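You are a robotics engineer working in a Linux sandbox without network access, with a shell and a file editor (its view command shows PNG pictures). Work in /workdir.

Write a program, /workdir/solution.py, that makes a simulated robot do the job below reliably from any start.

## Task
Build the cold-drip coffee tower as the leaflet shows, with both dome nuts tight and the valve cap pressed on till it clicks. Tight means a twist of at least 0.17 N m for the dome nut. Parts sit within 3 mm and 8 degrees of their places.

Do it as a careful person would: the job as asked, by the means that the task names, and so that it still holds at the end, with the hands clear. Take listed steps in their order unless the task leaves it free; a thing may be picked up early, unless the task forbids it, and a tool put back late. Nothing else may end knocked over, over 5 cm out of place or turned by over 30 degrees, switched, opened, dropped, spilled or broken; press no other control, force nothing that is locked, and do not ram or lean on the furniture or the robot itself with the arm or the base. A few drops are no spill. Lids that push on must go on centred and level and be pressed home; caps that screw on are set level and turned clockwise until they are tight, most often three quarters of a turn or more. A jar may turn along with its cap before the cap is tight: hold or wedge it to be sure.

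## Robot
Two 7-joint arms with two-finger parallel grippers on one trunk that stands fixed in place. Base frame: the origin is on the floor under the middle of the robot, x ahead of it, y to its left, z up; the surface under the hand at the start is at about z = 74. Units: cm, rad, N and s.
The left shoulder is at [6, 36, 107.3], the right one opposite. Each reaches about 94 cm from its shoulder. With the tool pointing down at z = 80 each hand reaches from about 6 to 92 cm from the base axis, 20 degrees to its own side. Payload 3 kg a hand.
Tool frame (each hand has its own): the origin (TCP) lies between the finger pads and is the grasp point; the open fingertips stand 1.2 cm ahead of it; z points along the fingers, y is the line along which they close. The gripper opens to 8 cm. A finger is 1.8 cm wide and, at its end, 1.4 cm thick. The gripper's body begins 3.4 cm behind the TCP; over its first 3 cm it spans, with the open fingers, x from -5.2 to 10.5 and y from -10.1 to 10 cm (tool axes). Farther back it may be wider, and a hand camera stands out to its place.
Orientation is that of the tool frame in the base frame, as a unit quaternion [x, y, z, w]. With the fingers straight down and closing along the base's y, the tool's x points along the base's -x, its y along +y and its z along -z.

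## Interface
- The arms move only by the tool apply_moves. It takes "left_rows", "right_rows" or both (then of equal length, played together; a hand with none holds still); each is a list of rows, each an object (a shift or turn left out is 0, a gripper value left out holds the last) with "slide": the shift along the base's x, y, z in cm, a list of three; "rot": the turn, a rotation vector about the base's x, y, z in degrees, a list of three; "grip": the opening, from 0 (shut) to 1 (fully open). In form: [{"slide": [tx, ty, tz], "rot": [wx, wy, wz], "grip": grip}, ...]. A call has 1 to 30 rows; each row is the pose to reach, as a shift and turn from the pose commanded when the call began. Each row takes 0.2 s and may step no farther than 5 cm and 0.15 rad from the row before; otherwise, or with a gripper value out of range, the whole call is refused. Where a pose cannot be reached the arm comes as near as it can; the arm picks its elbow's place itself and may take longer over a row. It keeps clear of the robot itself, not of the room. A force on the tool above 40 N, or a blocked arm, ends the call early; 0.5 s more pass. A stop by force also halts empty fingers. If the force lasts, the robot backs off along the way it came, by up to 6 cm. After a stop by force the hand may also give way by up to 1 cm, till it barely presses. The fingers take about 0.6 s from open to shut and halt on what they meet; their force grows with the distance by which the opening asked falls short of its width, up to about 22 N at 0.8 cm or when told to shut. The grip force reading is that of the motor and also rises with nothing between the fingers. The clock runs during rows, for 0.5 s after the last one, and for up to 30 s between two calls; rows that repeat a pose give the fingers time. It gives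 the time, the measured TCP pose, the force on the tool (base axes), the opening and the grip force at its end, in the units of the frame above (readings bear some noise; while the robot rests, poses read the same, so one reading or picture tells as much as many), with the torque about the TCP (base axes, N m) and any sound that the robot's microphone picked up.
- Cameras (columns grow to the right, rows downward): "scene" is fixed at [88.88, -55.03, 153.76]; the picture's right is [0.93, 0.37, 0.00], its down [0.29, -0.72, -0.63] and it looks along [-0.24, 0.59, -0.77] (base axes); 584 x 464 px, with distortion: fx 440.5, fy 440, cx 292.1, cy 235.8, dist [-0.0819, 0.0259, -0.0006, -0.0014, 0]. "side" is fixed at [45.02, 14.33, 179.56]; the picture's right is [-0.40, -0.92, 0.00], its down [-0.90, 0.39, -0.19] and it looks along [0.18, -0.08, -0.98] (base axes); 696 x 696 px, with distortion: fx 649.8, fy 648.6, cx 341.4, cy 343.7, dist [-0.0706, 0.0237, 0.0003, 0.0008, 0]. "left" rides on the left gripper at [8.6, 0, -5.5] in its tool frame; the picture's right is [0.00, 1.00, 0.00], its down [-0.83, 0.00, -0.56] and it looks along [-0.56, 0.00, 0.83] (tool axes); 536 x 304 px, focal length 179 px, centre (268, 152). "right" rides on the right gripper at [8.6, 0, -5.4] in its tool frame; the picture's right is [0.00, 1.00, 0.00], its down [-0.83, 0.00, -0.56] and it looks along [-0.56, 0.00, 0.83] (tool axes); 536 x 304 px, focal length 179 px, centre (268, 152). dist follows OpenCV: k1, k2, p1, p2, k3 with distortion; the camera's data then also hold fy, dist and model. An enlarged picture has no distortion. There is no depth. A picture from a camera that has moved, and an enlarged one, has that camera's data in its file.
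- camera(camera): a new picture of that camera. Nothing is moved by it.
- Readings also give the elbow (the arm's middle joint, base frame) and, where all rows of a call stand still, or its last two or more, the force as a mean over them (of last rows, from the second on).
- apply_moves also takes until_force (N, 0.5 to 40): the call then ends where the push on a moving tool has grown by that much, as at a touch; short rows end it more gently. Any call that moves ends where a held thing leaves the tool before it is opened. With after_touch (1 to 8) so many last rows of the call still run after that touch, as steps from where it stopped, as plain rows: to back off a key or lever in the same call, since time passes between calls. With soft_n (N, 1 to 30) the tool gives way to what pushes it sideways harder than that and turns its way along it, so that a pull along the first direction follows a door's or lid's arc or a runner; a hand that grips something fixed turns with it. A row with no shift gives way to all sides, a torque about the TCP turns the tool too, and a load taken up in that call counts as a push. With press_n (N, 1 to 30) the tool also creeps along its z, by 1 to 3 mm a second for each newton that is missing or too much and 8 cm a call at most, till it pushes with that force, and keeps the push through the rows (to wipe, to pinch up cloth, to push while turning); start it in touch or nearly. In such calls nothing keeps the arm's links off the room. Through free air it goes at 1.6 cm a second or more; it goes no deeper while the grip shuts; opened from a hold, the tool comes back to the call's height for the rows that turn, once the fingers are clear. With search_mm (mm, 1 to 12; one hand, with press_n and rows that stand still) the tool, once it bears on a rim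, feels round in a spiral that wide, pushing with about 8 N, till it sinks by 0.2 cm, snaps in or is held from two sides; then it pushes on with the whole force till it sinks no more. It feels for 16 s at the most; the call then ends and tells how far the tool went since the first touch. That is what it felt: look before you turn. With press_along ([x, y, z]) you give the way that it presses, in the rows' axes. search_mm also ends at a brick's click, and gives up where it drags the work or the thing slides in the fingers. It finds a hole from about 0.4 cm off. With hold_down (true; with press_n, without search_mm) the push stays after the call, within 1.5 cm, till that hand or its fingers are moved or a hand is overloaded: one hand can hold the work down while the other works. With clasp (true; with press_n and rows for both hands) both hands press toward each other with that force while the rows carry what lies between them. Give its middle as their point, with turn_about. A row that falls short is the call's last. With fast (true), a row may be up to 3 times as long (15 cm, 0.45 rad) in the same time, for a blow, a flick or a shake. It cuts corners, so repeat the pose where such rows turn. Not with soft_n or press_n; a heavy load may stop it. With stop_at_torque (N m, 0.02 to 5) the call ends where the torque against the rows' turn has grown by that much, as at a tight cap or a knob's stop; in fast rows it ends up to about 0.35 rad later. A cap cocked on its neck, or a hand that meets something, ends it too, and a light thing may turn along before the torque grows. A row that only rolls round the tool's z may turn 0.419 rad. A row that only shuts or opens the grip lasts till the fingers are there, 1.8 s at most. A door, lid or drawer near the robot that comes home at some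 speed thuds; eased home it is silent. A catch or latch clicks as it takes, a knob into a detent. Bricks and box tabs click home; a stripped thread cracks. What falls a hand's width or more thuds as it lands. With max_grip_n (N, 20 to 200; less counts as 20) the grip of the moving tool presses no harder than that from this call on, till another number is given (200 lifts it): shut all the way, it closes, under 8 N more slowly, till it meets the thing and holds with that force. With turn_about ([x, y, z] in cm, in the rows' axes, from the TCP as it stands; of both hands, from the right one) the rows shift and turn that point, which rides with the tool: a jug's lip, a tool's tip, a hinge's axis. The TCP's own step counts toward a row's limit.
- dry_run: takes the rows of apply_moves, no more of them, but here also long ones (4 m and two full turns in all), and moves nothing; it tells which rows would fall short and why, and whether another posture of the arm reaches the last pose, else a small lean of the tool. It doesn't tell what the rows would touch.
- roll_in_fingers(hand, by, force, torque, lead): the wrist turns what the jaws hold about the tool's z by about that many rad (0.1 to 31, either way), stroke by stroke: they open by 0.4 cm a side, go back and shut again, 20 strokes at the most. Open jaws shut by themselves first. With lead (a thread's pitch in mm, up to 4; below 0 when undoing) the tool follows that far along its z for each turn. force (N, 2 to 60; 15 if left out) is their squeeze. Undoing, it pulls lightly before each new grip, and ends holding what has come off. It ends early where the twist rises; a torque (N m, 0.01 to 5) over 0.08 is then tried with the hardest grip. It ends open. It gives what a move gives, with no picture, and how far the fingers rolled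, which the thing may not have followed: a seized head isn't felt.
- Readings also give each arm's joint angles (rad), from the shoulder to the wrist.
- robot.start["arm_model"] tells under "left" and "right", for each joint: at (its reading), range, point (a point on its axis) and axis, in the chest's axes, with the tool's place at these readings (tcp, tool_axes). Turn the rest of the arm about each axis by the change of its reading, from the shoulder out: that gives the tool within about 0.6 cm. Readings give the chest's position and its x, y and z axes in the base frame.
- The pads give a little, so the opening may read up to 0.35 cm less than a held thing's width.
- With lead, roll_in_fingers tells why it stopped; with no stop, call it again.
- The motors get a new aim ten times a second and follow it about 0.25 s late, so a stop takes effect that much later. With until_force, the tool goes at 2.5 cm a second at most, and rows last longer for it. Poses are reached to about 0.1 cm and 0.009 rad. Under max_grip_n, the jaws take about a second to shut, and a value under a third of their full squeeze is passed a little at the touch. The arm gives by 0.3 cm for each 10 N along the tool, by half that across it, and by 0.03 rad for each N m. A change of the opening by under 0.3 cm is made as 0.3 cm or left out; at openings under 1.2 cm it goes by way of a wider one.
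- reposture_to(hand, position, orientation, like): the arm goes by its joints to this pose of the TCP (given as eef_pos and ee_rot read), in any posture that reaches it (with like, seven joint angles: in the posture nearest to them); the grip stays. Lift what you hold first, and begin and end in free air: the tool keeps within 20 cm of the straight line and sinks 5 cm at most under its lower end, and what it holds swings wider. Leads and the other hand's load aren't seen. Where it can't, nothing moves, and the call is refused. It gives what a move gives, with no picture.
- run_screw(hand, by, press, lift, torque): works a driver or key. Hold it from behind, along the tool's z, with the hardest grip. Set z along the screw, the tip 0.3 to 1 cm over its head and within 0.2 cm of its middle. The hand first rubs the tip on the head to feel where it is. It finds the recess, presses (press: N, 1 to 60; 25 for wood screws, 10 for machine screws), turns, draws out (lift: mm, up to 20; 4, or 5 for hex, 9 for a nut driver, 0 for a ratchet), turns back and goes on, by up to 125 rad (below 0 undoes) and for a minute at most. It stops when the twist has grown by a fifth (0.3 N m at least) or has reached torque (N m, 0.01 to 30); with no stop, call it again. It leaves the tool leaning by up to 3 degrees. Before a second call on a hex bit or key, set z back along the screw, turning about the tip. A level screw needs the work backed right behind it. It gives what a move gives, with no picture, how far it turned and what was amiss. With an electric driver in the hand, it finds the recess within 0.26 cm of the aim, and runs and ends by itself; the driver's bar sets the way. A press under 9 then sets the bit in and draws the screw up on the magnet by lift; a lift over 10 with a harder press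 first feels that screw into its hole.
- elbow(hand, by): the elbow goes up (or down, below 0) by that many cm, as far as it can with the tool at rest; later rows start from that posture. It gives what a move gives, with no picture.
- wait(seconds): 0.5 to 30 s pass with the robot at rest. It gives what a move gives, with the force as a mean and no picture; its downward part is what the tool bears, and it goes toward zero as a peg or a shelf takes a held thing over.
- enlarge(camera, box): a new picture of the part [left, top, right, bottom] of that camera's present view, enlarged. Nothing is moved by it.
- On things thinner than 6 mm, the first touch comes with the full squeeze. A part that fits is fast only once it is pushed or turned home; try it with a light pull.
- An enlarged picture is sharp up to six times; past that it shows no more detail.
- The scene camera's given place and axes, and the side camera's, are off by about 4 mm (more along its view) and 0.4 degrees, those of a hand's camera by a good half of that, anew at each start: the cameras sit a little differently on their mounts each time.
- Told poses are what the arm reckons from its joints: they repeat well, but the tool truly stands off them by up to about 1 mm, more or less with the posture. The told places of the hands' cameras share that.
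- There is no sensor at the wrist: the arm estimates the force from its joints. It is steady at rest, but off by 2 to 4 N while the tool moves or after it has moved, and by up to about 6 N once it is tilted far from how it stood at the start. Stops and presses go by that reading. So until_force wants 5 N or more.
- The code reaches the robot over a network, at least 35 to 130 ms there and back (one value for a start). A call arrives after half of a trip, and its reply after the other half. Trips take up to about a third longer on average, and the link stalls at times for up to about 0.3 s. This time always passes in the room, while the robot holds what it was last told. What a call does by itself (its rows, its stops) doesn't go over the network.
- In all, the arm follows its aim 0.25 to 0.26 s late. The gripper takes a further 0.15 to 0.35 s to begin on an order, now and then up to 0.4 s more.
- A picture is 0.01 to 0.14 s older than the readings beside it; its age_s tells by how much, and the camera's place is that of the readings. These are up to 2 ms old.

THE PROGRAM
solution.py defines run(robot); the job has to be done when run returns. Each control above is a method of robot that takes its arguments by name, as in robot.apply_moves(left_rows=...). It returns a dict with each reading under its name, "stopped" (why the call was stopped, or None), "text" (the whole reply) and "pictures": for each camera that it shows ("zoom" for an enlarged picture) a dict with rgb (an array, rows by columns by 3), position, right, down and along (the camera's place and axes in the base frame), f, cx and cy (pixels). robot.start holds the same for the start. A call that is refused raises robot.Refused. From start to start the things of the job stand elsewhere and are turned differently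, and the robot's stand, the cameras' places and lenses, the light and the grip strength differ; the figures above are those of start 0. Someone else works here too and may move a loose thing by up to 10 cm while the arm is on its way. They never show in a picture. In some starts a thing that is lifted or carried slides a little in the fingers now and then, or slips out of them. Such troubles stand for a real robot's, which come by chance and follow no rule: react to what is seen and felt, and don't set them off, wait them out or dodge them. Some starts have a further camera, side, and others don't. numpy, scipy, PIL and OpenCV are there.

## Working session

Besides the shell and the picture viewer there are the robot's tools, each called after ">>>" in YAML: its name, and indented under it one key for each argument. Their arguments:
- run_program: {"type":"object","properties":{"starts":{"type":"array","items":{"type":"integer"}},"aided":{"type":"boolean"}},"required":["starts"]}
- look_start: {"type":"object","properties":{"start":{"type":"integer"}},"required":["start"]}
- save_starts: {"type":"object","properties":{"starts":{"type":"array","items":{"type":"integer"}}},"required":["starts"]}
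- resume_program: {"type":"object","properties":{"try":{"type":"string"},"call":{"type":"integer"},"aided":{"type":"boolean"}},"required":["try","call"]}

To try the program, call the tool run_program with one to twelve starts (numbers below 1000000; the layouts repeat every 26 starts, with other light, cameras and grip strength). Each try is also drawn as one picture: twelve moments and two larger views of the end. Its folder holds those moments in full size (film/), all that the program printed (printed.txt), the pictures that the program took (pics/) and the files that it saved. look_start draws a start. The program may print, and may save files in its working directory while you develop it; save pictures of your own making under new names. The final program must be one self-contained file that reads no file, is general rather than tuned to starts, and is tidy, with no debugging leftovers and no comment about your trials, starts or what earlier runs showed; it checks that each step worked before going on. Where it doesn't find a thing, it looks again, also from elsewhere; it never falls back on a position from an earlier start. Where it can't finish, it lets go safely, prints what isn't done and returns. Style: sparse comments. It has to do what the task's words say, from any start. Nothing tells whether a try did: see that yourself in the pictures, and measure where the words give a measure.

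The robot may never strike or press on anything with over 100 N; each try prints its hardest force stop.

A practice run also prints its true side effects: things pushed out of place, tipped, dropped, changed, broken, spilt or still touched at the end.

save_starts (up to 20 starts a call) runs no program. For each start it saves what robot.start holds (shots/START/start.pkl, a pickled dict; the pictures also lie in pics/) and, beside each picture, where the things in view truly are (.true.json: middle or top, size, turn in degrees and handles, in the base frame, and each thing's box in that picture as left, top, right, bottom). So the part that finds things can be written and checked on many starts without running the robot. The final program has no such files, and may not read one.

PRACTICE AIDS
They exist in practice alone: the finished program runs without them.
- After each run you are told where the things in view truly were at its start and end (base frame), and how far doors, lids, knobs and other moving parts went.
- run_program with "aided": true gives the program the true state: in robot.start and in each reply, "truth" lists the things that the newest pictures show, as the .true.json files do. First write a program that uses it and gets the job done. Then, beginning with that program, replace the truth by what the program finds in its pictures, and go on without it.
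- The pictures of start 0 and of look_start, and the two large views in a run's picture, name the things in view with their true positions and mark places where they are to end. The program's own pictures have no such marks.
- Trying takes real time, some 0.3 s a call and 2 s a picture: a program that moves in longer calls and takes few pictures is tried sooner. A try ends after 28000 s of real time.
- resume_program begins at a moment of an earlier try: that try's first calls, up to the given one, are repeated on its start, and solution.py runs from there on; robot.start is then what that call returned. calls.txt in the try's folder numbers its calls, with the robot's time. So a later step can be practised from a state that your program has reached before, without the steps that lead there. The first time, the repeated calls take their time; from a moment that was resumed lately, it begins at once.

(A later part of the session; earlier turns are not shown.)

```bash
cd /workdir; cat dev/p9_build.py
```

```text
# ---------------------------------------------------------------- building

HOVER = 2.2
TIGHT = 0.19
AWKWARD = 8
ATTEMPTS = 6
RETRY_SHIFTS = np.array([(0, 0, 0), (0, 0, 0), (0.17, 0, 0), (-0.17, 0, 0), (0, 0.17, 0), (0, -0.17, 0)])


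class Builder(World):
    def __init__(self, robot):
        super().__init__(robot)
        self.tried, self.doubts = [], []

    def place_of(self, step):
        kind, side, z = STEPS[step]
        return Body(kind, self.tower[0].T @ pose((side * POST_X, 0, z)))

    def parents(self, step):
        return [self.tower[k] for k in PARENTS[step]]

    def mouth(self, step, body):
        """Where a member of the tower takes the part of that step."""
        place = self.place_of(step)
        x = POST_X * round(carry(inverse(body.T), place.T[:3, 3])[0] / POST_X) * (body.width > POST_X)
        return np.r_[carry(body.T, (x, 0, 3.0 if place.kind == 'needle' else body.height))[:2], place.T[2, 3]]

    def seat_of(self, step, end):
        """The planned end pose, brought onto the parts that take it as they now stand."""
        kind, parents = STEPS[step][0], self.parents(step)
        mouths = [self.mouth(step, body) for body in parents[:2 if kind == 'shelf' else 1]]
        line = mouths[0] - mouths[1] if kind == 'shelf' else parents[0].T[:3, 0]
        turn = 0 if kind in ROUND else (np.degrees(np.arctan2(line[1], line[0])) - yaw_of(end) + 45) % 90 - 45
        return pose(np.mean(mouths, 0), spin(Z, turn) @ end[:3, :3])

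    def goal(self, step, scene, tower):
        place, grip = self.place_of(step), GRIPS[STEPS[step][0]]
        site = self.rig.arms, place.at(shifted(place.T, grip.drop * Z)), scene, grip.depth + HOVER - grip.drop, retreat(place)
        if place.kind != 'nut':
            return Site(*site)
        posts = [body for body in tower if body.kind == 'upper post']
        return NutSite(sorted(posts, key=lambda post: post is not tower[PARENTS[step][0]]), *site)

    def at_seat(self, part, within=1.5):
        return together(part, self.place_of(len(self.tower) - 1), within)

    def near_hand(self):
        return 'left' if self.tower[0].T[1, 3] > 0 else 'right'

    def plan(self, step, tower, loose):
        """The part that is best taken for a step, its ways to its place, and that place."""
        parts, options = [part for part in loose if part.kind == STEPS[step][0]], []
        for part in [part for part in parts if together(part, self.place_of(step))] or parts:
            rest = [body for body in loose if body is not part]
            scene = Scene(tower + rest + self.fixtures, clutter=self.clutter)
            goal = self.goal(step, scene, tower)
            if is_on_stud(part, goal.part):
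                part.T = pose(part.T[:3, 3], goal.part.T[:3, :3])
                return part, transfers(goal, goal), goal
            blocked = any(covers(body, part) or goal.part.distance(body.skin()).min() < 0 for body in rest)
            options.append((part, [] if blocked else transfers(Site(self.rig.arms, part, scene), goal), goal))
        if not options:
            raise Trouble(f'no {STEPS[step][0]} is found')
        return min(options, key=lambda option: (price(option[1]), -option[0].centre[2]))

    def prospects(self):
        """The loose parts with their places, and the cost of bringing them there when their turn comes."""
        tower, loose, found = list(self.tower), list(self.loose), []
        for step in range(len(tower) - 1, len(STEPS)):
            if any(part.kind == STEPS[step][0] for part in loose):
                part, ways, goal = self.plan(step, tower, loose)
                loose.remove(part)
                found.append((part, goal, price(ways)))
            tower.append(self.place_of(step))
        return found

    def spots(self, kind, others, leaning, shunned):
        """Poses in which a part could be put down for a while, the handiest first, each with the pose
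        that it settles in."""
        for holder in self.fixtures:
            for x in (4.6, -4.6) if kind in VESSELS and holder.kind == 'holder' else ():
                if all(body.distance(carry(holder.T, (x, 0, 6))) > 3.3 for body in others if body is not holder):
                    yield (holder.T @ pose((x, 0, 0.9)),) * 2
        grid = np.stack(np.meshgrid(np.arange(36, 90), np.arange(-52, 53), TABLE + 1.0, indexing='ij'), -1)[:, :, 0]
        inside = np.apply_along_axis(lambda point: cv2.pointPolygonTest(self.area, point[:2], True), 2, grid)
        gaps = [body.distance(grid + rise * Z) for body in others for rise in (0, 2)]
        gaps += [body.distance(grid) - 8 for body in shunned]
        room = np.float32(np.min(gaps + [Scene([], clutter=self.clutter).room(grid) + 1, inside + 1.5], 0))
        effort = np.hypot(grid[..., 0] - 56, grid[..., 1] / 2) / 4
        for rest, settled in staging_rests(Body(kind), leaning):
            found = []
            for yaw in range(0, 360 if any(rest) else 1 if kind in ROUND else 180, 45):
                poses = [resting(kind, (*tilts, 0), yaw).T for tilts in (rest, settled)]
                outline = cv2.convexHull(np.int32(np.round(Body(kind, poses[0]).skin()[:, 1::-1]) + 12))
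                gap = cv2.erode(room, cv2.fillConvexPoly(np.zeros((25, 25), np.uint8), outline, 1))
                cost = np.where(gap > 0.8, effort - np.minimum(gap, 6), np.inf)
                for _ in range(10 if rest == settled else 4):
                    if np.isfinite(cost.min()):
                        spot = grid.reshape(-1, 3)[cost.argmin()]
                        found.append((cost.min(), tuple(shifted(T, spot * (1, 1, 0)) for T in poses)))
                        cost[np.linalg.norm(grid - spot, axis=2) < 11] = np.inf
            yield from (poses for _, poses in sorted(found, key=lambda pair: pair[0]))

    def stopover(self, source, goal, now, shunned=(), leaning=False):
        """The ways to a spot on the table from which a part is brought to its goal at less cost than now."""
        arms, part, best = self.rig.arms, source.part, (now - 1, [])
        for T, settled in self.spots(part.kind, source.scene.bodies, leaning, shunned):
            ways = transfers(source, Site(arms, part.at(T), source.scene), (6, 9, 9, 0)[:3 + leaning])
            if price(ways) < best[0]:
                onward = transfers(Site(arms, part.at(settled), goal.scene), goal, (6, 0))
                best = min(best, (max(price(ways), price(onward)), ways), key=lambda pair: pair[0])
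            if best[1] and best[0] < (9 if now > 1.5 * AWKWARD else 5.5):
                break
        return best[1]

    def stage(self, part, goal, now, shunned=()):
        """Puts a part down where it is easier to bring to its goal from, if there is such a place."""
        if self.at_seat(part) or any(covers(body, part) for body in self.loose if body is not part):
            return False
        source = Site(self.rig.arms, part, Scene(self.bodies(part), clutter=self.clutter))
        ways = self.stopover(source, goal, now, shunned, now > 1.5 * AWKWARD)
        if ways:
            way = self.choose(ways)
            self.pick(part, way)
        else:
            way = now == np.inf and self.hand_over(part, source, goal, shunned)
        if way:
            self.put_down(way.hand, way.end)
            self.tried = []
            if part.worth == np.inf:
                self.survey()
        return bool(way)

    def hand_over(self, part, source, goal, shunned):
        """Picks up a part that lies the wrong way up and passes it to the other hand. Gives that hand's way."""
        for first in pickups(source) if angle(part.T[:3, 2], Z) > 45 else ():
            site = meeting(self.rig.arms, part, source.scene, first.hand, first.hold)
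            ways = site and self.stopover(site, goal, np.inf, shunned)
            if ways:
                break
        else:
            return None
        self.pick(part, self.choose([first]))
        self.pass_on(site, ways[0])
        return ways[0]

    def pass_on(self, site, way):
        rig, grip = self.rig, GRIPS[site.part.kind]
        self.travel(site.giver, site.part.T @ site.hold)
        self.travel(way.hand, backed(site.part.T @ way.hold, BACK_OFF), grip.width + grip.gap)
        self.look_at_held(site.giver)
        T = self.in_hands()[0].T @ way.hold
        rig.settle(way.hand, backed(T, BACK_OFF - 2))
        if rig.feel(way.hand, T, 10, 0.5):
            raise Trouble(f'the hand met something on its way to the {site.part.kind}')
        rig.settle(way.hand, T)
        self.close_on(way.hand, site.part)
        self.held[way.hand], self.grasped = (self.held.pop(site.giver)[0], way.hold), way.hold
        self.withdraw(site.giver, grip.width + grip.gap)
        self.park(site.giver)

    def make_room(self, part, place):
        """Moves aside the nearest thing that may be in the way of a part or of its place."""
        def distance(entry):
            return min(body.distance(entry[0].skin()).min() for body in (part, place))

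        near = [entry for entry in self.prospects() if entry[0] is not part and distance(entry) < 8]
        return any(self.stage(body, goal, np.inf, (part, place)) for body, goal, _ in sorted(near, key=distance))

    def choose(self, ways):
        """The best way, counting against it those like it that have just failed."""
        way = min(ways, key=lambda way: way.cost + sum(1 + 2 * (way.number == old.number)
                                                       for old in self.tried if old.hand == way.hand))
        self.tried.append(way)
        return way

    def close_on(self, hand, part):
        if not -0.65 < self.rig.jaws(hand, 0) - GRIPS[part.kind].width < 0.15:
            raise Trouble(f'the {part.kind} is not in the fingers')

    def grasp(self, part, way):
        rig, hand, grip = self.rig, way.hand, GRIPS[part.kind]
        balls, part.worth = hand_balls(grip.width + grip.gap), np.inf

        def short_by(distance):
            T = part.T @ way.hold
            lowest = np.min(carry(T, balls[:, :3])[:, 2] - balls[:, 3])
            return backed(shifted(T, max(TABLE + 0.05 - lowest, 0) * Z), distance)

        self.travel(hand, short_by(BACK_OFF), grip.width + grip.gap)
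        for _ in range(3):
            seen, views = part.at(part.T), rig.watch(hand, part.skin())
            worth = refit(seen, views, self.bodies(part), 0.7)
            if worth < (0.22 if part.ringed else 0.45):
                self.phantoms.append(part.at(part.T))
                raise Trouble(f'the {part.kind} is no longer where it was')
            truer = truer_pose(seen, worth, views, self.bodies(part))
            if truer is not None:
                part.T, part.worth = truer, 0
                raise Trouble(f'the {part.kind} does not lie as it seemed to')
            moved, part.T = np.abs(seen.skin() - part.skin()).max(), seen.T
            rig.settle(hand, short_by(BACK_OFF if moved > 0.5 else BACK_OFF - 1))
            if moved <= 0.5:
                break
        if rig.feel(hand, short_by(0.3), 10, 0.5):
            raise Trouble(f'the hand met something on its way to the {part.kind}')
        rig.settle(hand, short_by(0))
        hold = inverse(part.T) @ rig.tool(hand)
        self.close_on(hand, part)
        self.loose.remove(part)
        self.held[hand], self.grasped = (part, hold), hold

    def pick(self, part, way):
        self.grasp(part, way)
        if self.at_seat(part, 4.5):
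            rise = GRIPS[part.kind].depth + HOVER
        else:
            rise, part.origin = LIFT, part.T
        self.rig.move(way.hand, shifted(self.rig.tool(way.hand), rise * Z), step=1.5)
        self.look_at_held(way.hand)

    def look_at_held(self, hand):
        self.track_held(hand, self.rig.watch(hand, self.in_hands()[0].skin()))

    def release(self, hand):
        rig, (part, hold) = self.rig, self.held.pop(hand)
        part.T, part.worth = rig.tool(hand) @ inverse(hold), 0
        self.loose.append(part)
        self.withdraw(hand, GRIPS[part.kind].width + GRIPS[part.kind].gap, retreat(part))

    def withdraw(self, hand, opening, by=BACK_OFF):
        if self.rig.gripping(hand):
            self.rig.jaws(hand, opening)
        self.rig.move(hand, backed(self.rig.tool(hand), by), step=1.5)

    def workable(self, hand, T, rise):
        """Whether the hand can still bring a part to that pose after the part has swung in the fingers."""
        rig, hold = self.rig, self.held[hand][1]
        if np.degrees(np.linalg.norm(difference(hold, self.grasped)[1])) < 6:
            return True
        cost, _ = rig.arms[hand].rate((T @ hold)[None], self.scene(hand), rig.width(hand), rise, 0, -0.2, False)
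        return np.isfinite(cost[0])

    def landing(self, hand, end):
        """The pose nearest to the wanted one in which the held part can be put down."""
        part, hold = self.held[hand]
        poses = [shifted(T, max(TABLE - part.at(T).skin()[:, 2].min(), 0) * Z)
                 for T in end @ between(hold, self.grasped, np.linspace(0, 1, 5)) @ inverse(hold)]
        return next((T for T in poses if self.workable(hand, T, LIFT)), poses[-1])

    def put_down(self, hand, wanted):
        rig, part = self.rig, self.held[hand][0]
        self.travel(hand, shifted(self.landing(hand, wanted), LIFT * Z) @ self.held[hand][1])
        with suppress(Trouble):
            self.look_at_held(hand)
        end = self.landing(hand, wanted)
        deepest = part.at(end).skin()[:, 2].min() - TABLE + 1.2
        for shift in RETRY_SHIFTS[1:]:
            rig.settle(hand, shifted(end, shift + (LIFT - 1) * Z) @ self.held[hand][1])
            if not rig.feel(hand, shifted(end, shift - deepest * Z) @ self.held[hand][1], 6):
                raise Trouble(f'nothing bears the {part.kind}')
            if self.in_hands()[0].T[2, 3] - end[2, 3] < 0.8:
                break
        self.release(hand)
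        worth = refit(part, rig.watch(hand, part.skin()), self.bodies(part))
        part.worth = worth if worth > 0.7 and is_borne(part, self.bodies(part)) else np.inf
        self.park(hand)

    def aim(self, hand, step, end):
        """Looks at the held part together with what takes it, and gives its end pose."""
        part, parents = self.in_hands()[0], self.parents(step)
        points = np.vstack([body.skin() for body in parents])
        views = self.rig.watch(hand, np.vstack([part.skin(), points[np.linalg.norm(points - end[:3, 3], axis=1) < 11]]))
        self.track_held(hand, views)
        if part.kind != 'shelf':
            self.track(parents, views)
        return self.seat_of(step, end)

    def stands(self, hand, end):
        """Whether the held post has gone onto its peg, and not swung or slid past it."""
        self.look_at_held(hand)
        off = self.in_hands()[0].T[:3, 3] - end[:3, 3]
        return np.hypot(*off[:2]) < 0.7 and off[2] < 0.8

    def insert(self, hand, step, end):
        """Brings the held part into its seat."""
        rig, part, grip = self.rig, self.held[hand][0], GRIPS[STEPS[step][0]]
< truncated lines 290-331 >
...ace)) / 90)))
        T = pose((post.T @ hold)[:3, 3], (square @ hold)[:3, :3])
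        rig.settle(hand, backed(T, BACK_OFF - 1))
        if rig.feel(hand, T, 10, 0.5) or not 1.7 < rig.jaws(hand, 0) < 2.3:
            raise Trouble('the post is not in the fingers')
        rig.settle(hand, shifted(square @ hold, (rig.tool(hand) - square @ hold)[2, 3] * Z))
        post.T = square

    def lean(self):
        """The motion by which the tower's frame is seen to have tipped to one side, if it has."""
        base, wood = self.tower[0].T, ('shelf', 'lower post', 'upper post')
        solids = tuple(replace(s, x=side * POST_X, z0=s.z0 + z, z1=s.z1 + z, holes=())
                       for kind, side, z in STEPS[:len(self.tower) - 1] if kind in wood for s in SHAPES[kind][:1])
        frame, pivot = Body('frame', base, solids), carry(base, 2.8 * Z)
        guesses = [turned(base, spin(base[:3, 0], lean), pivot) for lean in (3, -3, 6, -6)]
        motions = motions_at(pivot, [2 * base[:3, 0], 0.5 * Z], [0.05 * X, 0.05 * Y, 0.03 * Z])
        others = [body for body in self.bodies() if body.kind not in wood]
        share = best_fit(frame, guesses, self.rig.watch('left', frame.skin()), others, motions, 0.3)
        return frame.T @ inverse(base) if share > 0.35 and angle(frame.T[:3, 2], Z) > 1.3 else None

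    def keep_upright(self):
        """The posts have enough play for the tower to stay leaning once it is nudged. Sets it straight if so."""
        frame, posts = self.tower[3:], [body for body in self.tower if body.kind == 'upper post']
        lean = self.lean() if posts else None
        if lean is not None:
            upright = [body.T for body in frame]
            try:
                for body in frame:
                    body.T = lean @ body.T
                _, hand, post, hold = min(((cost, hand, post, hold) for hand, post in product(HANDS, posts) for cost, hold, _
                                           in side_holds(self.rig.arms[hand], post, self.scene(hand))), key=lambda way: way[0])
                self.steady(hand, post, hold)
            finally:
                for body, T in zip(frame, upright):
                    body.T = T
            self.withdraw(hand, 3.6)
            self.park(hand)

    def free_turn(self, hand, seated, axis, way):
        """How many degrees the hand can turn round the nut, anticlockwise (1) or clockwise (-1)."""
        path = np.array([turned(seated, spin(Z, way * turn), axis) for turn in range(5, 171, 5)])
        scene = self.scene(hand)
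        scene.balls[:, 3] -= 0.4
        ease, gap = self.rig.arms[hand].sweep(self.rig.joints(hand), path, scene, hand_balls(3.7))
        return 5 * int(np.cumprod((ease > 0) & (gap > 0.1)).sum())

    def tighten(self, hand, end, post_held):
        """Turns the nut down in strokes, till one after the other is stopped at once by its twist. A post that
        is not held would turn along: then the strokes are short, and press on it."""
        rig, start, (nut, hold) = self.rig, self.rig.tool(hand), self.held[hand]
        axis, lowest = (start @ inverse(hold))[:3, 3], min((end @ hold)[2, 3] - start[2, 3], 0)
        span, press = (170, {}) if post_held else (75, {'press_n': 11, 'press_along': [0, 0, -1]})
        forth = min(self.free_turn(hand, shifted(start, lowest * Z), axis, -1), span)
        back = min(self.free_turn(hand, shifted(start, lowest * Z), axis, 1), span - forth)
        if back + forth < 45:
            raise Trouble('there is no room to turn the nut')
        nut.T, nut.worth, at, total, firm = end, 0, 0.0, 0.0, 0
        self.loose.append(self.held.pop(hand)[0])

        def sweep(to, opening=None, step=7.0, **options):
            turns = np.r_[[at] * 3 * ('press_n' in options), np.linspace(at, to, int(abs(to - at) / step) + 2)[1:]]
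            sunk = np.maximum(-0.05 - (total + (opening is None) * (at - turns)) / 3600, lowest)
            path = np.array([shifted(turned(start, spin(Z, turn), axis), z * Z) for turn, z in zip(turns, sunk)])
            stopped = rig.play({hand: path}, opening, **options)
            return stopped, to + np.degrees(difference(path[-1], rig.tool(hand))[1][2])

        while total < 8.5 * 360 and (firm < 3 or total < 5 * 360):
            stopped, reached = sweep(8 - forth, stop_at_torque=TIGHT, **press)
            firm = firm + 1 if stopped and at - reached < 40 else 0
            total, at = total + max(at - reached, 30), reached
            rig.jaws(hand, 3.7)
            at = sweep(back, 3.7)[1]
            if not 2.25 < rig.jaws(hand, 0) < 2.7:
                raise Trouble('the nut is not in the fingers')
        sweep(back - 37, step=3.0)
        self.withdraw(hand, 3.7, retreat(nut))

    def clicked(self, part):
        return part.kind == 'cap' and 'snap' in self.rig.sounds and self.at_seat(part)

    def has_caught(self, part):
        """Whether a part would take others along if it were lifted off its seat again."""
        return self.clicked(part) or part.kind == 'nut' and self.at_seat(part, 0.95)

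    def press_cap(self, hand, end):
        for force in (14, 20, 26):
            if not self.clicked(self.in_hands()[0]):
                self.rig.feel(hand, shifted(end, -1.0 * Z) @ self.held[hand][1], force, 0.2)
        if not self.clicked(self.in_hands()[0]):
            raise Trouble('the cap did not click')

    def inspect(self, hand, part, end):
        """Looks at a part in its seat, from elsewhere if need be. Tells whether it is seen, and whether it sits right."""
        turns = [2 * X, 2 * Y] + ([] if part.kind in ROUND else [2 * Z])
        motions, views = motions_at(end[:3, 3], turns, [0.08 * X, 0.08 * Y, 0.25 * Z]), []
        for vantage in [None] + vantages(self.rig.arms[hand], part.centre, 20, self.scene(hand), 2):
            if vantage is not None:
                self.travel(hand, vantage)
            points, part.T = part.at(end).skin(), end
            views += [self.rig.look(hand, points)] if views else self.rig.watch(hand, points)
            seen = best_fit(part, leanings(part), views, self.bodies(part), motions, 0.4) > part.fair_share
            if seen and is_home(part, end):
                return True, True
        return seen, False

    def verify(self, hand, part, end):
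        """Takes a part that was felt to go home as built in, unless it is seen to sit badly or to lie elsewhere."""
        seen, sits = self.inspect(hand, part, end)
        if seen and not sits and len(self.tried) < 2 and part.kind not in ('filter', 'nut', 'cap'):
            raise Trouble(f'the {part.kind} does not sit in its place')
        if not seen:
            part.T, part.worth = end, np.inf
            self.park(hand)
            self.survey()
            if part in self.loose and not self.at_seat(part):
                raise Trouble(f'the {part.kind} is not in its place')
        if not sits:
            self.doubts.append(len(self.tower))
        part.T = pose(np.r_[part.T[:2, 3], end[2, 3]], part.T[:3, :3]) if sits else end
        (self.loose if part in self.loose else self.missing).remove(part)
        self.tower.append(part)
        self.tried = []
        self.park(hand)

    def has_settled(self, part):
        """Whether a part has dropped into its seat by itself and needs nothing more."""
        place = self.place_of(len(self.tower) - 1)
        if part.kind == 'filter':
            return together(part, place, 2.5)
        return is_home(part, place.T) and part.kind not in ('nut', 'cap')

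    def search_tower(self, part):
        """Looks from close by whether a part that was lost near its place has come to rest on the tower."""
        place, hand = self.place_of(len(self.tower) - 1), self.near_hand()
        points = np.vstack([body.skin() for body in [place] + self.tower])
        (self.loose if part in self.loose else self.missing).remove(part)
        self.missing.append(part)
        survey = Survey([], self.bodies(), phantoms=self.phantoms)
        self.fixtures.append(place.at(shifted(place.T, GRIPS[part.kind].depth / 2 * Z)))
        try:
            for vantage in vantages(self.rig.arms[hand], place.centre, 22, self.scene(hand), 3):
                self.travel(hand, vantage)
                survey.views.append(self.rig.look(hand, points[points[:, 2] > place.T[2, 3] - 1.5]))
            self.park(hand)
        finally:
            self.fixtures.pop()
        best = survey.lodged(place)
        if best.worth > 0.7:
            part.T, part.worth = best.T, 0
            self.loose.append(self.missing.pop())

    def leaves_room(self, helper, T, part, way):
        """Whether the part can be picked up while the helping hand is at that pose."""
        arms = self.rig.arms
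        scene = Scene(self.bodies(part), arms[helper].all_balls(arms[helper].posture(T[None])[0], 3.2))
        return arms[way.hand].rate((part.T @ way.hold)[None], scene, 4.0, LIFT, BACK_OFF)[0][0] < way.cost + 1

    def screw_on(self, step, part, way, goal):
        hand, helper, own = way.hand, other(way.hand), self.parents(step)[0]
        post, hold = goal.steady[hand, way.number]
        if is_on_stud(part, goal.part):
            self.steady(helper, post, hold)
            self.grasp(part, way)
            end = self.seat_of(step, way.end)
        elif len(self.tried) < 2 and self.leaves_room(helper, post.T @ hold, part, way):
            self.steady(helper, post, hold)
            self.pick(part, way)
            end = self.insert(hand, step, way.end)
        else:
            self.pick(part, way)
            self.travel(hand, self.rig.arms[hand].home)
            self.steady(helper, post, hold)
            end = self.insert(hand, step, way.end)
        self.tighten(hand, end, post is own)
        self.withdraw(helper, 3.6)
        self.park(helper)
        return end

    def set_on(self, step, part, way):
        rig, hand = self.rig, way.hand
        if self.clicked(part):
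            return self.seat_of(step, way.end)
        if part.kind == 'shelf':
            self.travel(hand, shifted(way.end, (GRIPS['shelf'].depth + HOVER) * Z) @ way.hold)
            self.track_base(hand)
            self.track(self.parents(step), rig.watch(hand, np.vstack([post.skin() for post in self.parents(step)])))
        self.pick(part, way)
        end = self.insert(hand, step, way.end)
        if part.kind == 'cap':
            self.press_cap(hand, end)
        self.release(hand)
        return end

    def do_step(self, step):
        part, ways, goal = self.plan(step, self.tower, self.loose)
        if self.has_settled(part):
            return self.verify(self.near_hand(), part, self.place_of(step).T)
        for _ in range(3):
            if price(ways) <= AWKWARD:
                break
            if not self.stage(part, goal, price(ways)) and (ways or not self.make_room(part, goal.part)):
                break
            part, ways, goal = self.plan(step, self.tower, self.loose)
        if not ways:
            part.worth = np.inf
            raise Trouble(f'no way is found to bring the {part.kind} to its place')
        way = self.choose(ways)
        end = self.screw_on(step, part, way, goal) if part.kind == 'nut' else self.set_on(step, part, way)
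        self.verify(way.hand, part, end)

    def let_go(self):
        """Puts back what is held and takes both hands out of the way."""
        rig = self.rig
        for hand, (part, hold) in list(self.held.items()):
            part.T = rig.tool(hand) @ inverse(hold)
            if rig.width(hand) < 0.3 or rig.has_dropped(hand):
                self.missing.append(self.held.pop(hand)[0])
            elif self.has_caught(part):
                self.release(hand)
            elif self.at_seat(part, GRIPS[part.kind].depth + 1):
                rise = STEPS[len(self.tower) - 1][2] + TABLE + GRIPS[part.kind].depth + HOVER - part.T[2, 3]
                rig.move(hand, shifted(rig.tool(hand), rise * Z), step=1.2)
        for hand in [hand for hand in HANDS if hand not in self.held and not rig.parked(hand)]:
            with suppress(Trouble):
                self.withdraw(hand, rig.width(hand) + 1.2)
            with suppress(Trouble):
                self.park(hand)
        for hand in sorted(HANDS, key=lambda hand: hand in self.held):
            if hand in self.held:
                self.put_down(hand, self.held[hand][0].origin)
            self.park(hand)

    def carry_on(self, failures):
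        if self.tower:
            self.let_go()
            place = self.place_of(len(self.tower) - 1)
            for part in self.missing + [part for part in self.loose if part.worth == np.inf]:
                if part.kind == place.kind and part.T is not None and np.hypot(*(part.centre - place.centre)[:2]) < 8:
                    self.search_tower(part)
        self.survey(max(failures - 1, 0))
        self.keep_upright()
        pending = [entry for entry in self.prospects() if entry[2] > AWKWARD]
        while len(self.tower) <= len(STEPS):
            pending = [entry for entry in pending if entry[0] in self.loose and not self.stage(*entry)]
            self.do_step(len(self.tower) - 1)
            self.keep_upright()

    def build(self):
        failures = Counter()
        while len(self.tower) <= len(STEPS) and failures[len(self.tower)] < ATTEMPTS:
            try:
                self.carry_on(failures[len(self.tower)])
            except Exception as trouble:
                print('Trouble:', trouble)
                failures[len(self.tower)] += 1
        for _ in range(3):
            with suppress(Exception):
                self.let_go()
        for number, (kind, _, _) in enumerate(STEPS, 1):
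            if number >= len(self.tower):
                print(f'Not done: step {number}, the {kind}.')
            elif number in self.doubts:
                print(f'Step {number}: the {kind} was felt to go home, but not seen to sit right.')


def staging_rests(part, leaning):
    """Roll and pitch at which a part may be let go on the table, each with those that it settles at."""
    if part.height > 8:
        return [((0, pitch),) * 2 for pitch in LYING[part.kind]]
    tilts = [(12, 0), (22, 0)] if part.kind == 'shelf' else [(0, 22), (0, 42)] if part.height < 5 else []
    return [(tilt, (0, 0)) for tilt in [(0, 0)] + (tilts if leaning else [])]


def is_home(part, end):
    off, lean = part.T[:3, 3] - end[:3, 3], angle(part.T[:3, 2], Z) / (2 if part.kind == 'needle' else 1)
    return abs(off[2]) < 0.3 and np.hypot(*off[:2]) < 0.5 and lean < 5


def is_on_stud(part, place):
    return part.kind == 'nut' and together(part, place, 1.25) and angle(part.T[:3, 2], Z) < 20


def covers(upper, lower):
    """Whether a thing lies on another."""
    if upper.kind == lower.kind == 'shelf':
        return upper.distance(lower.skin() + 1.2 * Z).min() < -0.3
    return upper.centre[2] > lower.centre[2] + 0.6 and lower.distance(upper.skin() - 0.6 * Z).min() < -0.3


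def run(robot):
    Builder(robot).build()
```

```bash
cd /workdir; sed -n 286,336p dev/p9_build.py; cat dev/p7_rig.py
```

```text
    def insert(self, hand, step, end):
        """Brings the held part into its seat."""
        rig, part, grip = self.rig, self.held[hand][0], GRIPS[STEPS[step][0]]

        def over(height, shift=0):
            if not self.workable(hand, shifted(end, grip.drop * Z), grip.depth + HOVER - grip.drop):
                raise Trouble(f'the {part.kind} has swung too far in the fingers')
            return shifted(end, height * Z + shift) @ self.held[hand][1]

        def seated():
            return abs(self.in_hands()[0].T[2, 3] - end[2, 3] - grip.drop - grip.stand / 2) < 0.35 + grip.stand / 2

        end = self.seat_of(step, end)
        self.travel(hand, over(grip.depth + HOVER))
        self.track_base(hand)
        end = self.aim(hand, step, end)
        for shift in RETRY_SHIFTS:
            rig.move(hand, over(grip.depth + 1.0), step=1.2)
            end = self.aim(hand, step, end)
            rig.settle(hand, over(grip.depth + 0.45, shift))
            if part.kind == 'lid':
                if rig.feel(hand, over(grip.depth - 1.0, shift), 7):
                    continue
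                self.look_at_held(hand)
                if angle(part.T[:3, 2], Z) > 4:
                    continue
                needle, tank = self.parents(step)
                end, needle.T = pose(self.mouth(step, tank), end[:3, :3]), leanings(needle)[0]
                rig.settle(hand, over(grip.depth - 1.2))
            met = rig.feel(hand, over(grip.drop or -0.8, shift), 8)
            if met and not seated() and part.width < 1.5:
                rig.feel_round(hand)
            if seated() and (met or grip.drop) and ('post' not in part.kind or self.stands(hand, end)):
                return end
        rig.move(hand, over(grip.depth + HOVER), step=1.2)
        raise Trouble(f'the {part.kind} does not go into its seat')

    def steady(self, hand, post, hold):
        """Takes hold of a post from the side and brings it upright and square."""
        rig, step = self.rig, self.tower.index(post) - 1
        self.travel(hand, backed(post.T @ hold, BACK_OFF), 3.6)
        self.track_base(hand)
        self.track([post], rig.watch(hand, post.skin()))
        place = self.place_of(step).T
        square = place @ pose(R=spin(Z, 90 * round((yaw_of(post.T) - yaw_of(place)) / 90)))
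        T = pose((post.T @ hold)[:3, 3], (square @ hold)[:3, :3])
        rig.settle(hand, backed(T, BACK_OFF - 1))
        if rig.feel(hand, T, 10, 0.5) or not 1.7 < rig.jaws(hand, 0) < 2.3:
            raise Trouble('the post is not in the fingers')
        rig.settle(hand, shifted(square @ hold, (rig.tool(hand) - square @ hold)[2, 3] * Z))


# ---------------------------------------------------------------- the robot

class Rig:
    """The robot's readings, moves and pictures."""

    def __init__(self, robot):
        self.robot, self.now, self.sounds = robot, dict(robot.start), ''
        self.arms = {hand: Arm(robot.start, hand) for hand in HANDS}
        self.mounts = {hand: np.eye(4) for hand in HANDS}
        self.lenses = {hand: View(self.call('camera', camera=hand)['pictures'][hand]) for hand in HANDS}
        self.cameras = {hand: inverse(self.tool(hand)) @ self.lenses[hand].told for hand in HANDS}

    def call(self, name, **arguments):
        try:
            reply = getattr(self.robot, name)(**arguments)
        except self.robot.Refused as refusal:
            raise Trouble(f'{name} was refused: {refusal}')
        self.now.update(reply)
        self.sounds += str(reply.get('heard', ''))
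        return reply

    def tool(self, hand):
        return pose(self.now[hand + '_eef_pos'], Rotation.from_quat(self.now[hand + '_ee_rot']).as_matrix())

    def joints(self, hand):
        return np.array(self.now[hand + '_joint angles'])

    def width(self, hand):
        return self.now[hand + '_gripper_width']

    def gripping(self, hand):
        return self.now[hand + '_finger_force'] > 5

    def parked(self, hand):
        return np.linalg.norm(difference(self.tool(hand), self.arms[hand].home)[0]) < 0.5

    def has_dropped(self, hand):
        return f'({hand} hand): the held thing left' in str(self.now.get('stopped'))

    def play(self, paths, opening=None, **options):
        """Leads each hand along its poses. Tells whether a touch or twist that was asked for ended it."""
        grip = {} if opening is None else {'grip': min(opening / 8, 1.0)}
        for first in range(0, max(map(len, paths.values())), 30):
            rows = {hand + '_rows': [
                {'slide': shift.tolist(), 'rot': np.degrees(turn).tolist(), **grip}
                for shift, turn in zip(*difference(self.tool(hand), path[first:first + 30]))]
                for hand, path in paths.items()}
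            stopped = self.call('apply_moves', **rows, **options)['stopped']
            if stopped and options and 'asked' in stopped:
                return True
            if stopped:
                raise Trouble(stopped)
        return False

    def move(self, hand, T, opening=None, step=4.5):
        self.play({hand: densely(self.tool(hand), [T], step, eased=True)}, opening)
        if np.linalg.norm(difference(self.tool(hand), T)[0]) > 1.5:
            raise Trouble(f'the {hand} hand fell short')

    def move_both(self, goals):
        count = max(len(densely(self.tool(hand), [T], 4.5, eased=True)) for hand, T in goals.items())
        share = np.arange(1, count + 1) / count
        self.play({hand: between(self.tool(hand), T, share ** 2 * (3 - 2 * share)) for hand, T in goals.items()})

    def settle(self, hand, T):
        for _ in range(3):
            shift, turn = difference(self.tool(hand), T)
            if np.linalg.norm(shift) > 0.05 or np.linalg.norm(turn) > 0.005:
                self.move(hand, T, step=1.5)

    def feel(self, hand, T, force, step=0.3):
        """Goes slowly toward the pose. Tells whether something was met on the way."""
        return self.play({hand: densely(self.tool(hand), [T], step)}, until_force=force)

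    def feel_round(self, hand):
        """Searches, pressing down, for the hole beside which the held part has landed."""
        self.call('apply_moves', **{hand + '_rows': [{}, {}]}, press_n=8, press_along=[0, 0, -1], search_mm=4)

    def jaws(self, hand, opening):
        self.call('apply_moves', **{hand + '_rows': [{'grip': min(opening / 8, 1.0)}]})
        return self.width(hand)

    def reposture(self, hand):
        arm = self.arms[hand]
        self.call('reposture_to', hand=hand, position=arm.home[:3, 3].tolist(), like=arm.home_joints.tolist(),
                  orientation=Rotation.from_matrix(arm.home[:3, :3]).as_quat().tolist())

    def enlarge(self, hand, box):
        return self.call('enlarge', camera=hand, box=[float(edge) for edge in box])['pictures']['zoom']

    def view(self, hand, picture):
        return View(picture, self.mounts[hand], [hand_body(self.tool(h), self.width(h), h != hand) for h in HANDS])

    def lens(self, hand):
        self.lenses[hand].T = self.tool(hand) @ self.cameras[hand]
        return self.lenses[hand]

    def sees(self, hand, points):
        return self.lens(hand).shows(self.lens(hand).project(points)).mean() > 0.6

    def look(self, hand, points):
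        """An enlarged view that takes in the points, as far as the camera does."""
        lens = self.lens(hand)
        uv, margin = lens.project(points), 1.2 * min(lens.scale(points.mean(0)), 20)
        box = np.r_[np.clip(uv.min(0) - margin, 0, lens.size - 40), np.clip(uv.max(0) + margin, 40, lens.size)]
        return self.view(hand, self.enlarge(hand, box))

    def uncover(self, hand, points):
        """Opens or closes the fingers of a resting hand where they hide the points from its camera."""
        def hidden(opening):
            return hand_body(self.tool(hand), opening, False).hides(self.lens(hand).eye, points, 0.15).mean()

        best = min((8.0, 1.3), key=hidden)
        if self.parked(hand) and not self.gripping(hand) and hidden(best) < hidden(self.width(hand)) - 0.15:
            self.jaws(hand, best)

    def watch(self, hand, points):
        """Views of the points from the working hand and, less sure of its own place, from the other one."""
        views, idle = [self.look(hand, points)], other(hand)
        if self.sees(idle, points):
            self.uncover(idle, points)
            views.append(self.look(idle, points))
            views[1].slack = motions_at(views[1].eye, shifts=[0.15 * X, 0.15 * Y, 0.03 * Z])
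        return views

    def panorama(self, hand):
        wide = self.call('camera', camera=hand)['pictures'][hand]
        tiles = [self.enlarge(hand, (u, v, u + 178, v + 101)) for u in (90, 268) for v in (0, 101)]
        return self.view(hand, mosaic(wide, tiles))
```

```bash
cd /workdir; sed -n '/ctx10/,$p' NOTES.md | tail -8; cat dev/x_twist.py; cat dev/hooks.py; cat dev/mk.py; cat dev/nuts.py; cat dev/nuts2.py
```

```text
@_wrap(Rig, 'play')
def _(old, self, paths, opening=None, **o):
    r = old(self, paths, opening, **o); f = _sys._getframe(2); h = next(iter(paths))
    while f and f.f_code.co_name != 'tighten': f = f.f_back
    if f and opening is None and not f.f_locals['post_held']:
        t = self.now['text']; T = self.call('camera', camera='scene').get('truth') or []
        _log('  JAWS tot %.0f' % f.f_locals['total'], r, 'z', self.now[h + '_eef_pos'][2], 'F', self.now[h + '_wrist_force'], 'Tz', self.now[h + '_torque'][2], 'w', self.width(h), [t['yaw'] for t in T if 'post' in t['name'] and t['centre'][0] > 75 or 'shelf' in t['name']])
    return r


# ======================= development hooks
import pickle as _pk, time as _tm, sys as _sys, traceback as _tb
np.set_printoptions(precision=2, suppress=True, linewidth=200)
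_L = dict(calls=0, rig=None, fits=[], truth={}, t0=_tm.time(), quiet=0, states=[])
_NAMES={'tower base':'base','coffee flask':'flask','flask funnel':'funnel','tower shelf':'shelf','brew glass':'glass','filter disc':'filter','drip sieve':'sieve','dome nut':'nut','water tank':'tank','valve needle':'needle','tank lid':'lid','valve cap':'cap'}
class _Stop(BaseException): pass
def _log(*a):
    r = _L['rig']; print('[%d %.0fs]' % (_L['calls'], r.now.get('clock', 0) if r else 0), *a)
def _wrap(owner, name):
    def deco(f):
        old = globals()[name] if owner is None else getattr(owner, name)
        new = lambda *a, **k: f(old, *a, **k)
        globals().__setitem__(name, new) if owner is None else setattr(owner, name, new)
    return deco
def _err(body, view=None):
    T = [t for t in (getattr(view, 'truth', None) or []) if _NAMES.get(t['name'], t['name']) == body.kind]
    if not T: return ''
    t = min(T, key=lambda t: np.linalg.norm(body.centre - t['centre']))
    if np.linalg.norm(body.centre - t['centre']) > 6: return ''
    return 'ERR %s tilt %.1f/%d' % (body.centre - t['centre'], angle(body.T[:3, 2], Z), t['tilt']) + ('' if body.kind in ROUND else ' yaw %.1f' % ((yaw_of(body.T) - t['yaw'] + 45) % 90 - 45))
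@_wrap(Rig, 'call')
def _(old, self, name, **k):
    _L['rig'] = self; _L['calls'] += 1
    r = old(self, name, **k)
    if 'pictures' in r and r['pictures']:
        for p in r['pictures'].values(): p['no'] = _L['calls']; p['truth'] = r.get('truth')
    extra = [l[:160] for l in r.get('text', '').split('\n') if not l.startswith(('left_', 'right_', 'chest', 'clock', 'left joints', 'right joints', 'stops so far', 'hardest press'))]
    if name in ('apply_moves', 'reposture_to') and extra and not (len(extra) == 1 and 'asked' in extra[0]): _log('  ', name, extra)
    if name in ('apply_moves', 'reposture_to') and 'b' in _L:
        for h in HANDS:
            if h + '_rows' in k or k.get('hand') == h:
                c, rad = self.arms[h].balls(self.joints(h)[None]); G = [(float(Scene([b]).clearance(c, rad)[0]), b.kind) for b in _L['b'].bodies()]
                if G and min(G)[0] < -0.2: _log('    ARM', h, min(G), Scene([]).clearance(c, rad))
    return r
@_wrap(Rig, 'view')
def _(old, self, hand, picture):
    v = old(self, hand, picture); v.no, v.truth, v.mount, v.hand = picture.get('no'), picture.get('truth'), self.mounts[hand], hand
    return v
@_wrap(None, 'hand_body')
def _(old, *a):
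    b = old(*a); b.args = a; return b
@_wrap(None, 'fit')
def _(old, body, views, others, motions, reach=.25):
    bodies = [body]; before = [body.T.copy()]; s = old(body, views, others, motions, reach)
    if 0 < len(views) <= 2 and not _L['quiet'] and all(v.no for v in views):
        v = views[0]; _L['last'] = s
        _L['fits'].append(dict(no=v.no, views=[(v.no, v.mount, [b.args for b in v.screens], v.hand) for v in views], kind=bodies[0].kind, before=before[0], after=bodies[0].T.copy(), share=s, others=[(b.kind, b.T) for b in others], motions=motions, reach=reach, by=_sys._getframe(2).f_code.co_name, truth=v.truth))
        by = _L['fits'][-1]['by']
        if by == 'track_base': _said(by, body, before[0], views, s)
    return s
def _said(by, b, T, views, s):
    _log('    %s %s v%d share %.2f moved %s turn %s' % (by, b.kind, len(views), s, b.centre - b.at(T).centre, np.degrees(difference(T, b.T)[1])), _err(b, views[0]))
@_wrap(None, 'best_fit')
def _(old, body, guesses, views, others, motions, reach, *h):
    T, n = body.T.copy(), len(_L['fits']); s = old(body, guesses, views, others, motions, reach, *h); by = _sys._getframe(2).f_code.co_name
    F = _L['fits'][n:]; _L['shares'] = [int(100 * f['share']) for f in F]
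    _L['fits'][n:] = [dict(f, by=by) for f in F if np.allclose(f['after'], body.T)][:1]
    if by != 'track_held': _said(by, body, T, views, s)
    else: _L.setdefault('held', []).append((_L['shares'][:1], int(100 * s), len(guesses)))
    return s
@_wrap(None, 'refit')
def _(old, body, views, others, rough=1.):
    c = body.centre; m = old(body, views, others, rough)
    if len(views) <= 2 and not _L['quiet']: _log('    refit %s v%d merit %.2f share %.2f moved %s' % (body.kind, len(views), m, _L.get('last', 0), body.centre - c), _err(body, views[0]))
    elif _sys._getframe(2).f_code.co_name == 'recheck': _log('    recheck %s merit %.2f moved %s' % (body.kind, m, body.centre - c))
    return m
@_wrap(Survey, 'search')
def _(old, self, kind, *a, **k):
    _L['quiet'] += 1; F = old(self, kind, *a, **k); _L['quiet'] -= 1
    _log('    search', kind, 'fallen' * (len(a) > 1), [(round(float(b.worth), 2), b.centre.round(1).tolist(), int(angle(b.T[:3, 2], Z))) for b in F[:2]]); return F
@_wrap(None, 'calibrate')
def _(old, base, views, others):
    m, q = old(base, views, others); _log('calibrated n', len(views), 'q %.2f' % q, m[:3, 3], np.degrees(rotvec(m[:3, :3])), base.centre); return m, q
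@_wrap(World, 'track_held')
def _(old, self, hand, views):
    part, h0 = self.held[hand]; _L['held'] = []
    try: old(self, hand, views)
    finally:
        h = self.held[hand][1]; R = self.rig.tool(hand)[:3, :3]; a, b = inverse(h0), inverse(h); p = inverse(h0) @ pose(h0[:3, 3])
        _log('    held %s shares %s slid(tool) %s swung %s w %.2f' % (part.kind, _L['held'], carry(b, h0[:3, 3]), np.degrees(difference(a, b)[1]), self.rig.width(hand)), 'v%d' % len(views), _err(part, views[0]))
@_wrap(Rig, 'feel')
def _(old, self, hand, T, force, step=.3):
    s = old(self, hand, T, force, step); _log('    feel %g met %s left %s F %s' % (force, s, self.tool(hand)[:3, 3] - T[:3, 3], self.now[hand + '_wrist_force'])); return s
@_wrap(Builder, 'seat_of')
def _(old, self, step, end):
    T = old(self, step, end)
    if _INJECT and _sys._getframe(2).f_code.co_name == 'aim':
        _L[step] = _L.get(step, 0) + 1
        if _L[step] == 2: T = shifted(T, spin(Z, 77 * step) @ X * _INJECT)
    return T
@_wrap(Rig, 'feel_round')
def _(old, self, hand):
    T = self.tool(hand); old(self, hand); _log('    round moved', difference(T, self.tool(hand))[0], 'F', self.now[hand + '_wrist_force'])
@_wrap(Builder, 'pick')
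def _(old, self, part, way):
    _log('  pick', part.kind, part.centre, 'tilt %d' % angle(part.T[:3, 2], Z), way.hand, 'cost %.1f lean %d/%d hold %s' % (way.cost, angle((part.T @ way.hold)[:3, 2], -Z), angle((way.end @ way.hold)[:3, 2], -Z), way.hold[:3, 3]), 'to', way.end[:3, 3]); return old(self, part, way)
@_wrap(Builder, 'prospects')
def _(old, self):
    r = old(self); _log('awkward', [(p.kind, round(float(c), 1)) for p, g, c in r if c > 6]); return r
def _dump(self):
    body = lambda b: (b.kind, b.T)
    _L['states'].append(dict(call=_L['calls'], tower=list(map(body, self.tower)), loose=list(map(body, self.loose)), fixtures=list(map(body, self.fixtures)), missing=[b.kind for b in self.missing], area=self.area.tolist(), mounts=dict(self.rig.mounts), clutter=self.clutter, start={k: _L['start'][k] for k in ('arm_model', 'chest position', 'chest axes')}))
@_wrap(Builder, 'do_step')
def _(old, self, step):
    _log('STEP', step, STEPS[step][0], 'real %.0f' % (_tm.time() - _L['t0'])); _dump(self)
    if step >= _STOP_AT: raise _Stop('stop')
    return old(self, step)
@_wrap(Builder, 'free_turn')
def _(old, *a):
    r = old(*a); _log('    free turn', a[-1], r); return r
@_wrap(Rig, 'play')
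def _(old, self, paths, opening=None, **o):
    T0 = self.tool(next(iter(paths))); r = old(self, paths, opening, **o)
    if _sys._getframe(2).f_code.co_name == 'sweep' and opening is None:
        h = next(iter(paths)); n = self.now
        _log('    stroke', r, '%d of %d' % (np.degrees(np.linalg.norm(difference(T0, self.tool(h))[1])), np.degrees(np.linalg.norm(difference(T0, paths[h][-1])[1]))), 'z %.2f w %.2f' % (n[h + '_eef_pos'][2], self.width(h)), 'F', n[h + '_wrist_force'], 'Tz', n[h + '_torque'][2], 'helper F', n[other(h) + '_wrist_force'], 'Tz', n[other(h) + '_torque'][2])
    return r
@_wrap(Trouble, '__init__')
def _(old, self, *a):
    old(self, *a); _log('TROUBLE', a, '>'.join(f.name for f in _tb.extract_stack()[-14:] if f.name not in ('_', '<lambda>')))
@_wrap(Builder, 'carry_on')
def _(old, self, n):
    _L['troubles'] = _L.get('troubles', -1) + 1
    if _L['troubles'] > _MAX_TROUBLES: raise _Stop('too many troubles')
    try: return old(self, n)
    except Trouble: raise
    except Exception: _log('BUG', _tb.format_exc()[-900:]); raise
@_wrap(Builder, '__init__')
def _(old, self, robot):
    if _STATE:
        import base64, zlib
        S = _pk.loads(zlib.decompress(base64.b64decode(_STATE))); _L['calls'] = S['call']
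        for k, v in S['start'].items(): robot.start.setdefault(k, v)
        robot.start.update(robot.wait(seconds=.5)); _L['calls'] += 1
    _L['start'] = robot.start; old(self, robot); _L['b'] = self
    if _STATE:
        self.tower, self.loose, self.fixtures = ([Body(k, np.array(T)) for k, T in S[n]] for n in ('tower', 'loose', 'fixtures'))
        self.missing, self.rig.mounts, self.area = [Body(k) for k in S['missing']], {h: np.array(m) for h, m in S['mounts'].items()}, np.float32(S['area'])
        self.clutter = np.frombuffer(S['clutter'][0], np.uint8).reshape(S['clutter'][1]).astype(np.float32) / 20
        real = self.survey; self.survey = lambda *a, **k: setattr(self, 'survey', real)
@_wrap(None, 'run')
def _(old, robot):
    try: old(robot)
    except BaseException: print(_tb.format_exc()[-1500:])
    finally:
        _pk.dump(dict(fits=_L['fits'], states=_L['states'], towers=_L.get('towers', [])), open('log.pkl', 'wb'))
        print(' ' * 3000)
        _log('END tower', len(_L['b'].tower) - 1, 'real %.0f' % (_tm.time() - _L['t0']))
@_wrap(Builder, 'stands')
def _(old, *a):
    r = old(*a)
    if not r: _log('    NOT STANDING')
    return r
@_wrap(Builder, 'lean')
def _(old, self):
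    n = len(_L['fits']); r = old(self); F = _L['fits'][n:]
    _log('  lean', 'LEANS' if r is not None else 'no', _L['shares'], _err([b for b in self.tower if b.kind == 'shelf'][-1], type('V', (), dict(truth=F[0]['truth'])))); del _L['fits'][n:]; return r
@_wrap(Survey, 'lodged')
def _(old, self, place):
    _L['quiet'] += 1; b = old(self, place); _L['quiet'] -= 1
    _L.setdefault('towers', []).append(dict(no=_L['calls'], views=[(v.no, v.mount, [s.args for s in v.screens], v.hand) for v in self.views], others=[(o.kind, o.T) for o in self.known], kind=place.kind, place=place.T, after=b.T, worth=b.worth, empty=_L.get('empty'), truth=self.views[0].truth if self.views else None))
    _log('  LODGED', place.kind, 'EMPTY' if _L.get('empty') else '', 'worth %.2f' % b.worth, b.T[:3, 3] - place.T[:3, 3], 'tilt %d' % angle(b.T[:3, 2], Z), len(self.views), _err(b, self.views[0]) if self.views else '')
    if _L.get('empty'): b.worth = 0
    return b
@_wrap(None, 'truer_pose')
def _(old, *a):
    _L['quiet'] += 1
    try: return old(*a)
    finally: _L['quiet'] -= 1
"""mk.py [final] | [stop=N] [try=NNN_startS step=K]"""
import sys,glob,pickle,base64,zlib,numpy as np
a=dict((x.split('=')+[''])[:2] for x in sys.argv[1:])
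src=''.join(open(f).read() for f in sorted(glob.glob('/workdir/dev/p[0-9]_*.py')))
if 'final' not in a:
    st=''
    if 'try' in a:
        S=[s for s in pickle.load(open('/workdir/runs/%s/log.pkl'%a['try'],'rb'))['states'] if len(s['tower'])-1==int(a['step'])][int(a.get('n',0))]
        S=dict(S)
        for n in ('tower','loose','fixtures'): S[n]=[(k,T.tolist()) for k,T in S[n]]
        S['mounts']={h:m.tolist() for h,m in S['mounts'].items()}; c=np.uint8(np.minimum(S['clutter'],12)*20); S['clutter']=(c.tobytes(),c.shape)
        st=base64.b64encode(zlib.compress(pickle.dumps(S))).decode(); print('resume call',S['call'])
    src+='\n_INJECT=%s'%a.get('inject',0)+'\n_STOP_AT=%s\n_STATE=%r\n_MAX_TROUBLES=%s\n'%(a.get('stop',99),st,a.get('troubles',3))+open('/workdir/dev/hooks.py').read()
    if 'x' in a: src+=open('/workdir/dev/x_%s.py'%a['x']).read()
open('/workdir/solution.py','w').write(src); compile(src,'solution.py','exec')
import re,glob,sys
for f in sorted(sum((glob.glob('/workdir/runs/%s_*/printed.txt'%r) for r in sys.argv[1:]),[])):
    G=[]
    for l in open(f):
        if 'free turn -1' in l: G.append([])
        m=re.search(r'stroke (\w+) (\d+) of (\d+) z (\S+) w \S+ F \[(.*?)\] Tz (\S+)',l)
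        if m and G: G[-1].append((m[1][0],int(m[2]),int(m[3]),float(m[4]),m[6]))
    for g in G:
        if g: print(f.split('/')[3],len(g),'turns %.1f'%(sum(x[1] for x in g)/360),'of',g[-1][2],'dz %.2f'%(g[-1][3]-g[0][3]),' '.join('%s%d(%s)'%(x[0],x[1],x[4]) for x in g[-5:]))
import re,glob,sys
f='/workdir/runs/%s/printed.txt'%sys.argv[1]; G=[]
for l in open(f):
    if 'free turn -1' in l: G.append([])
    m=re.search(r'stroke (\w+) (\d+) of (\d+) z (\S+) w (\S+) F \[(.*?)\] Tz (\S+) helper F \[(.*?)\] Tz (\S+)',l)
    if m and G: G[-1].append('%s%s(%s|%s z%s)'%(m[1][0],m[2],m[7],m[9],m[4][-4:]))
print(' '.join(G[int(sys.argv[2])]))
```

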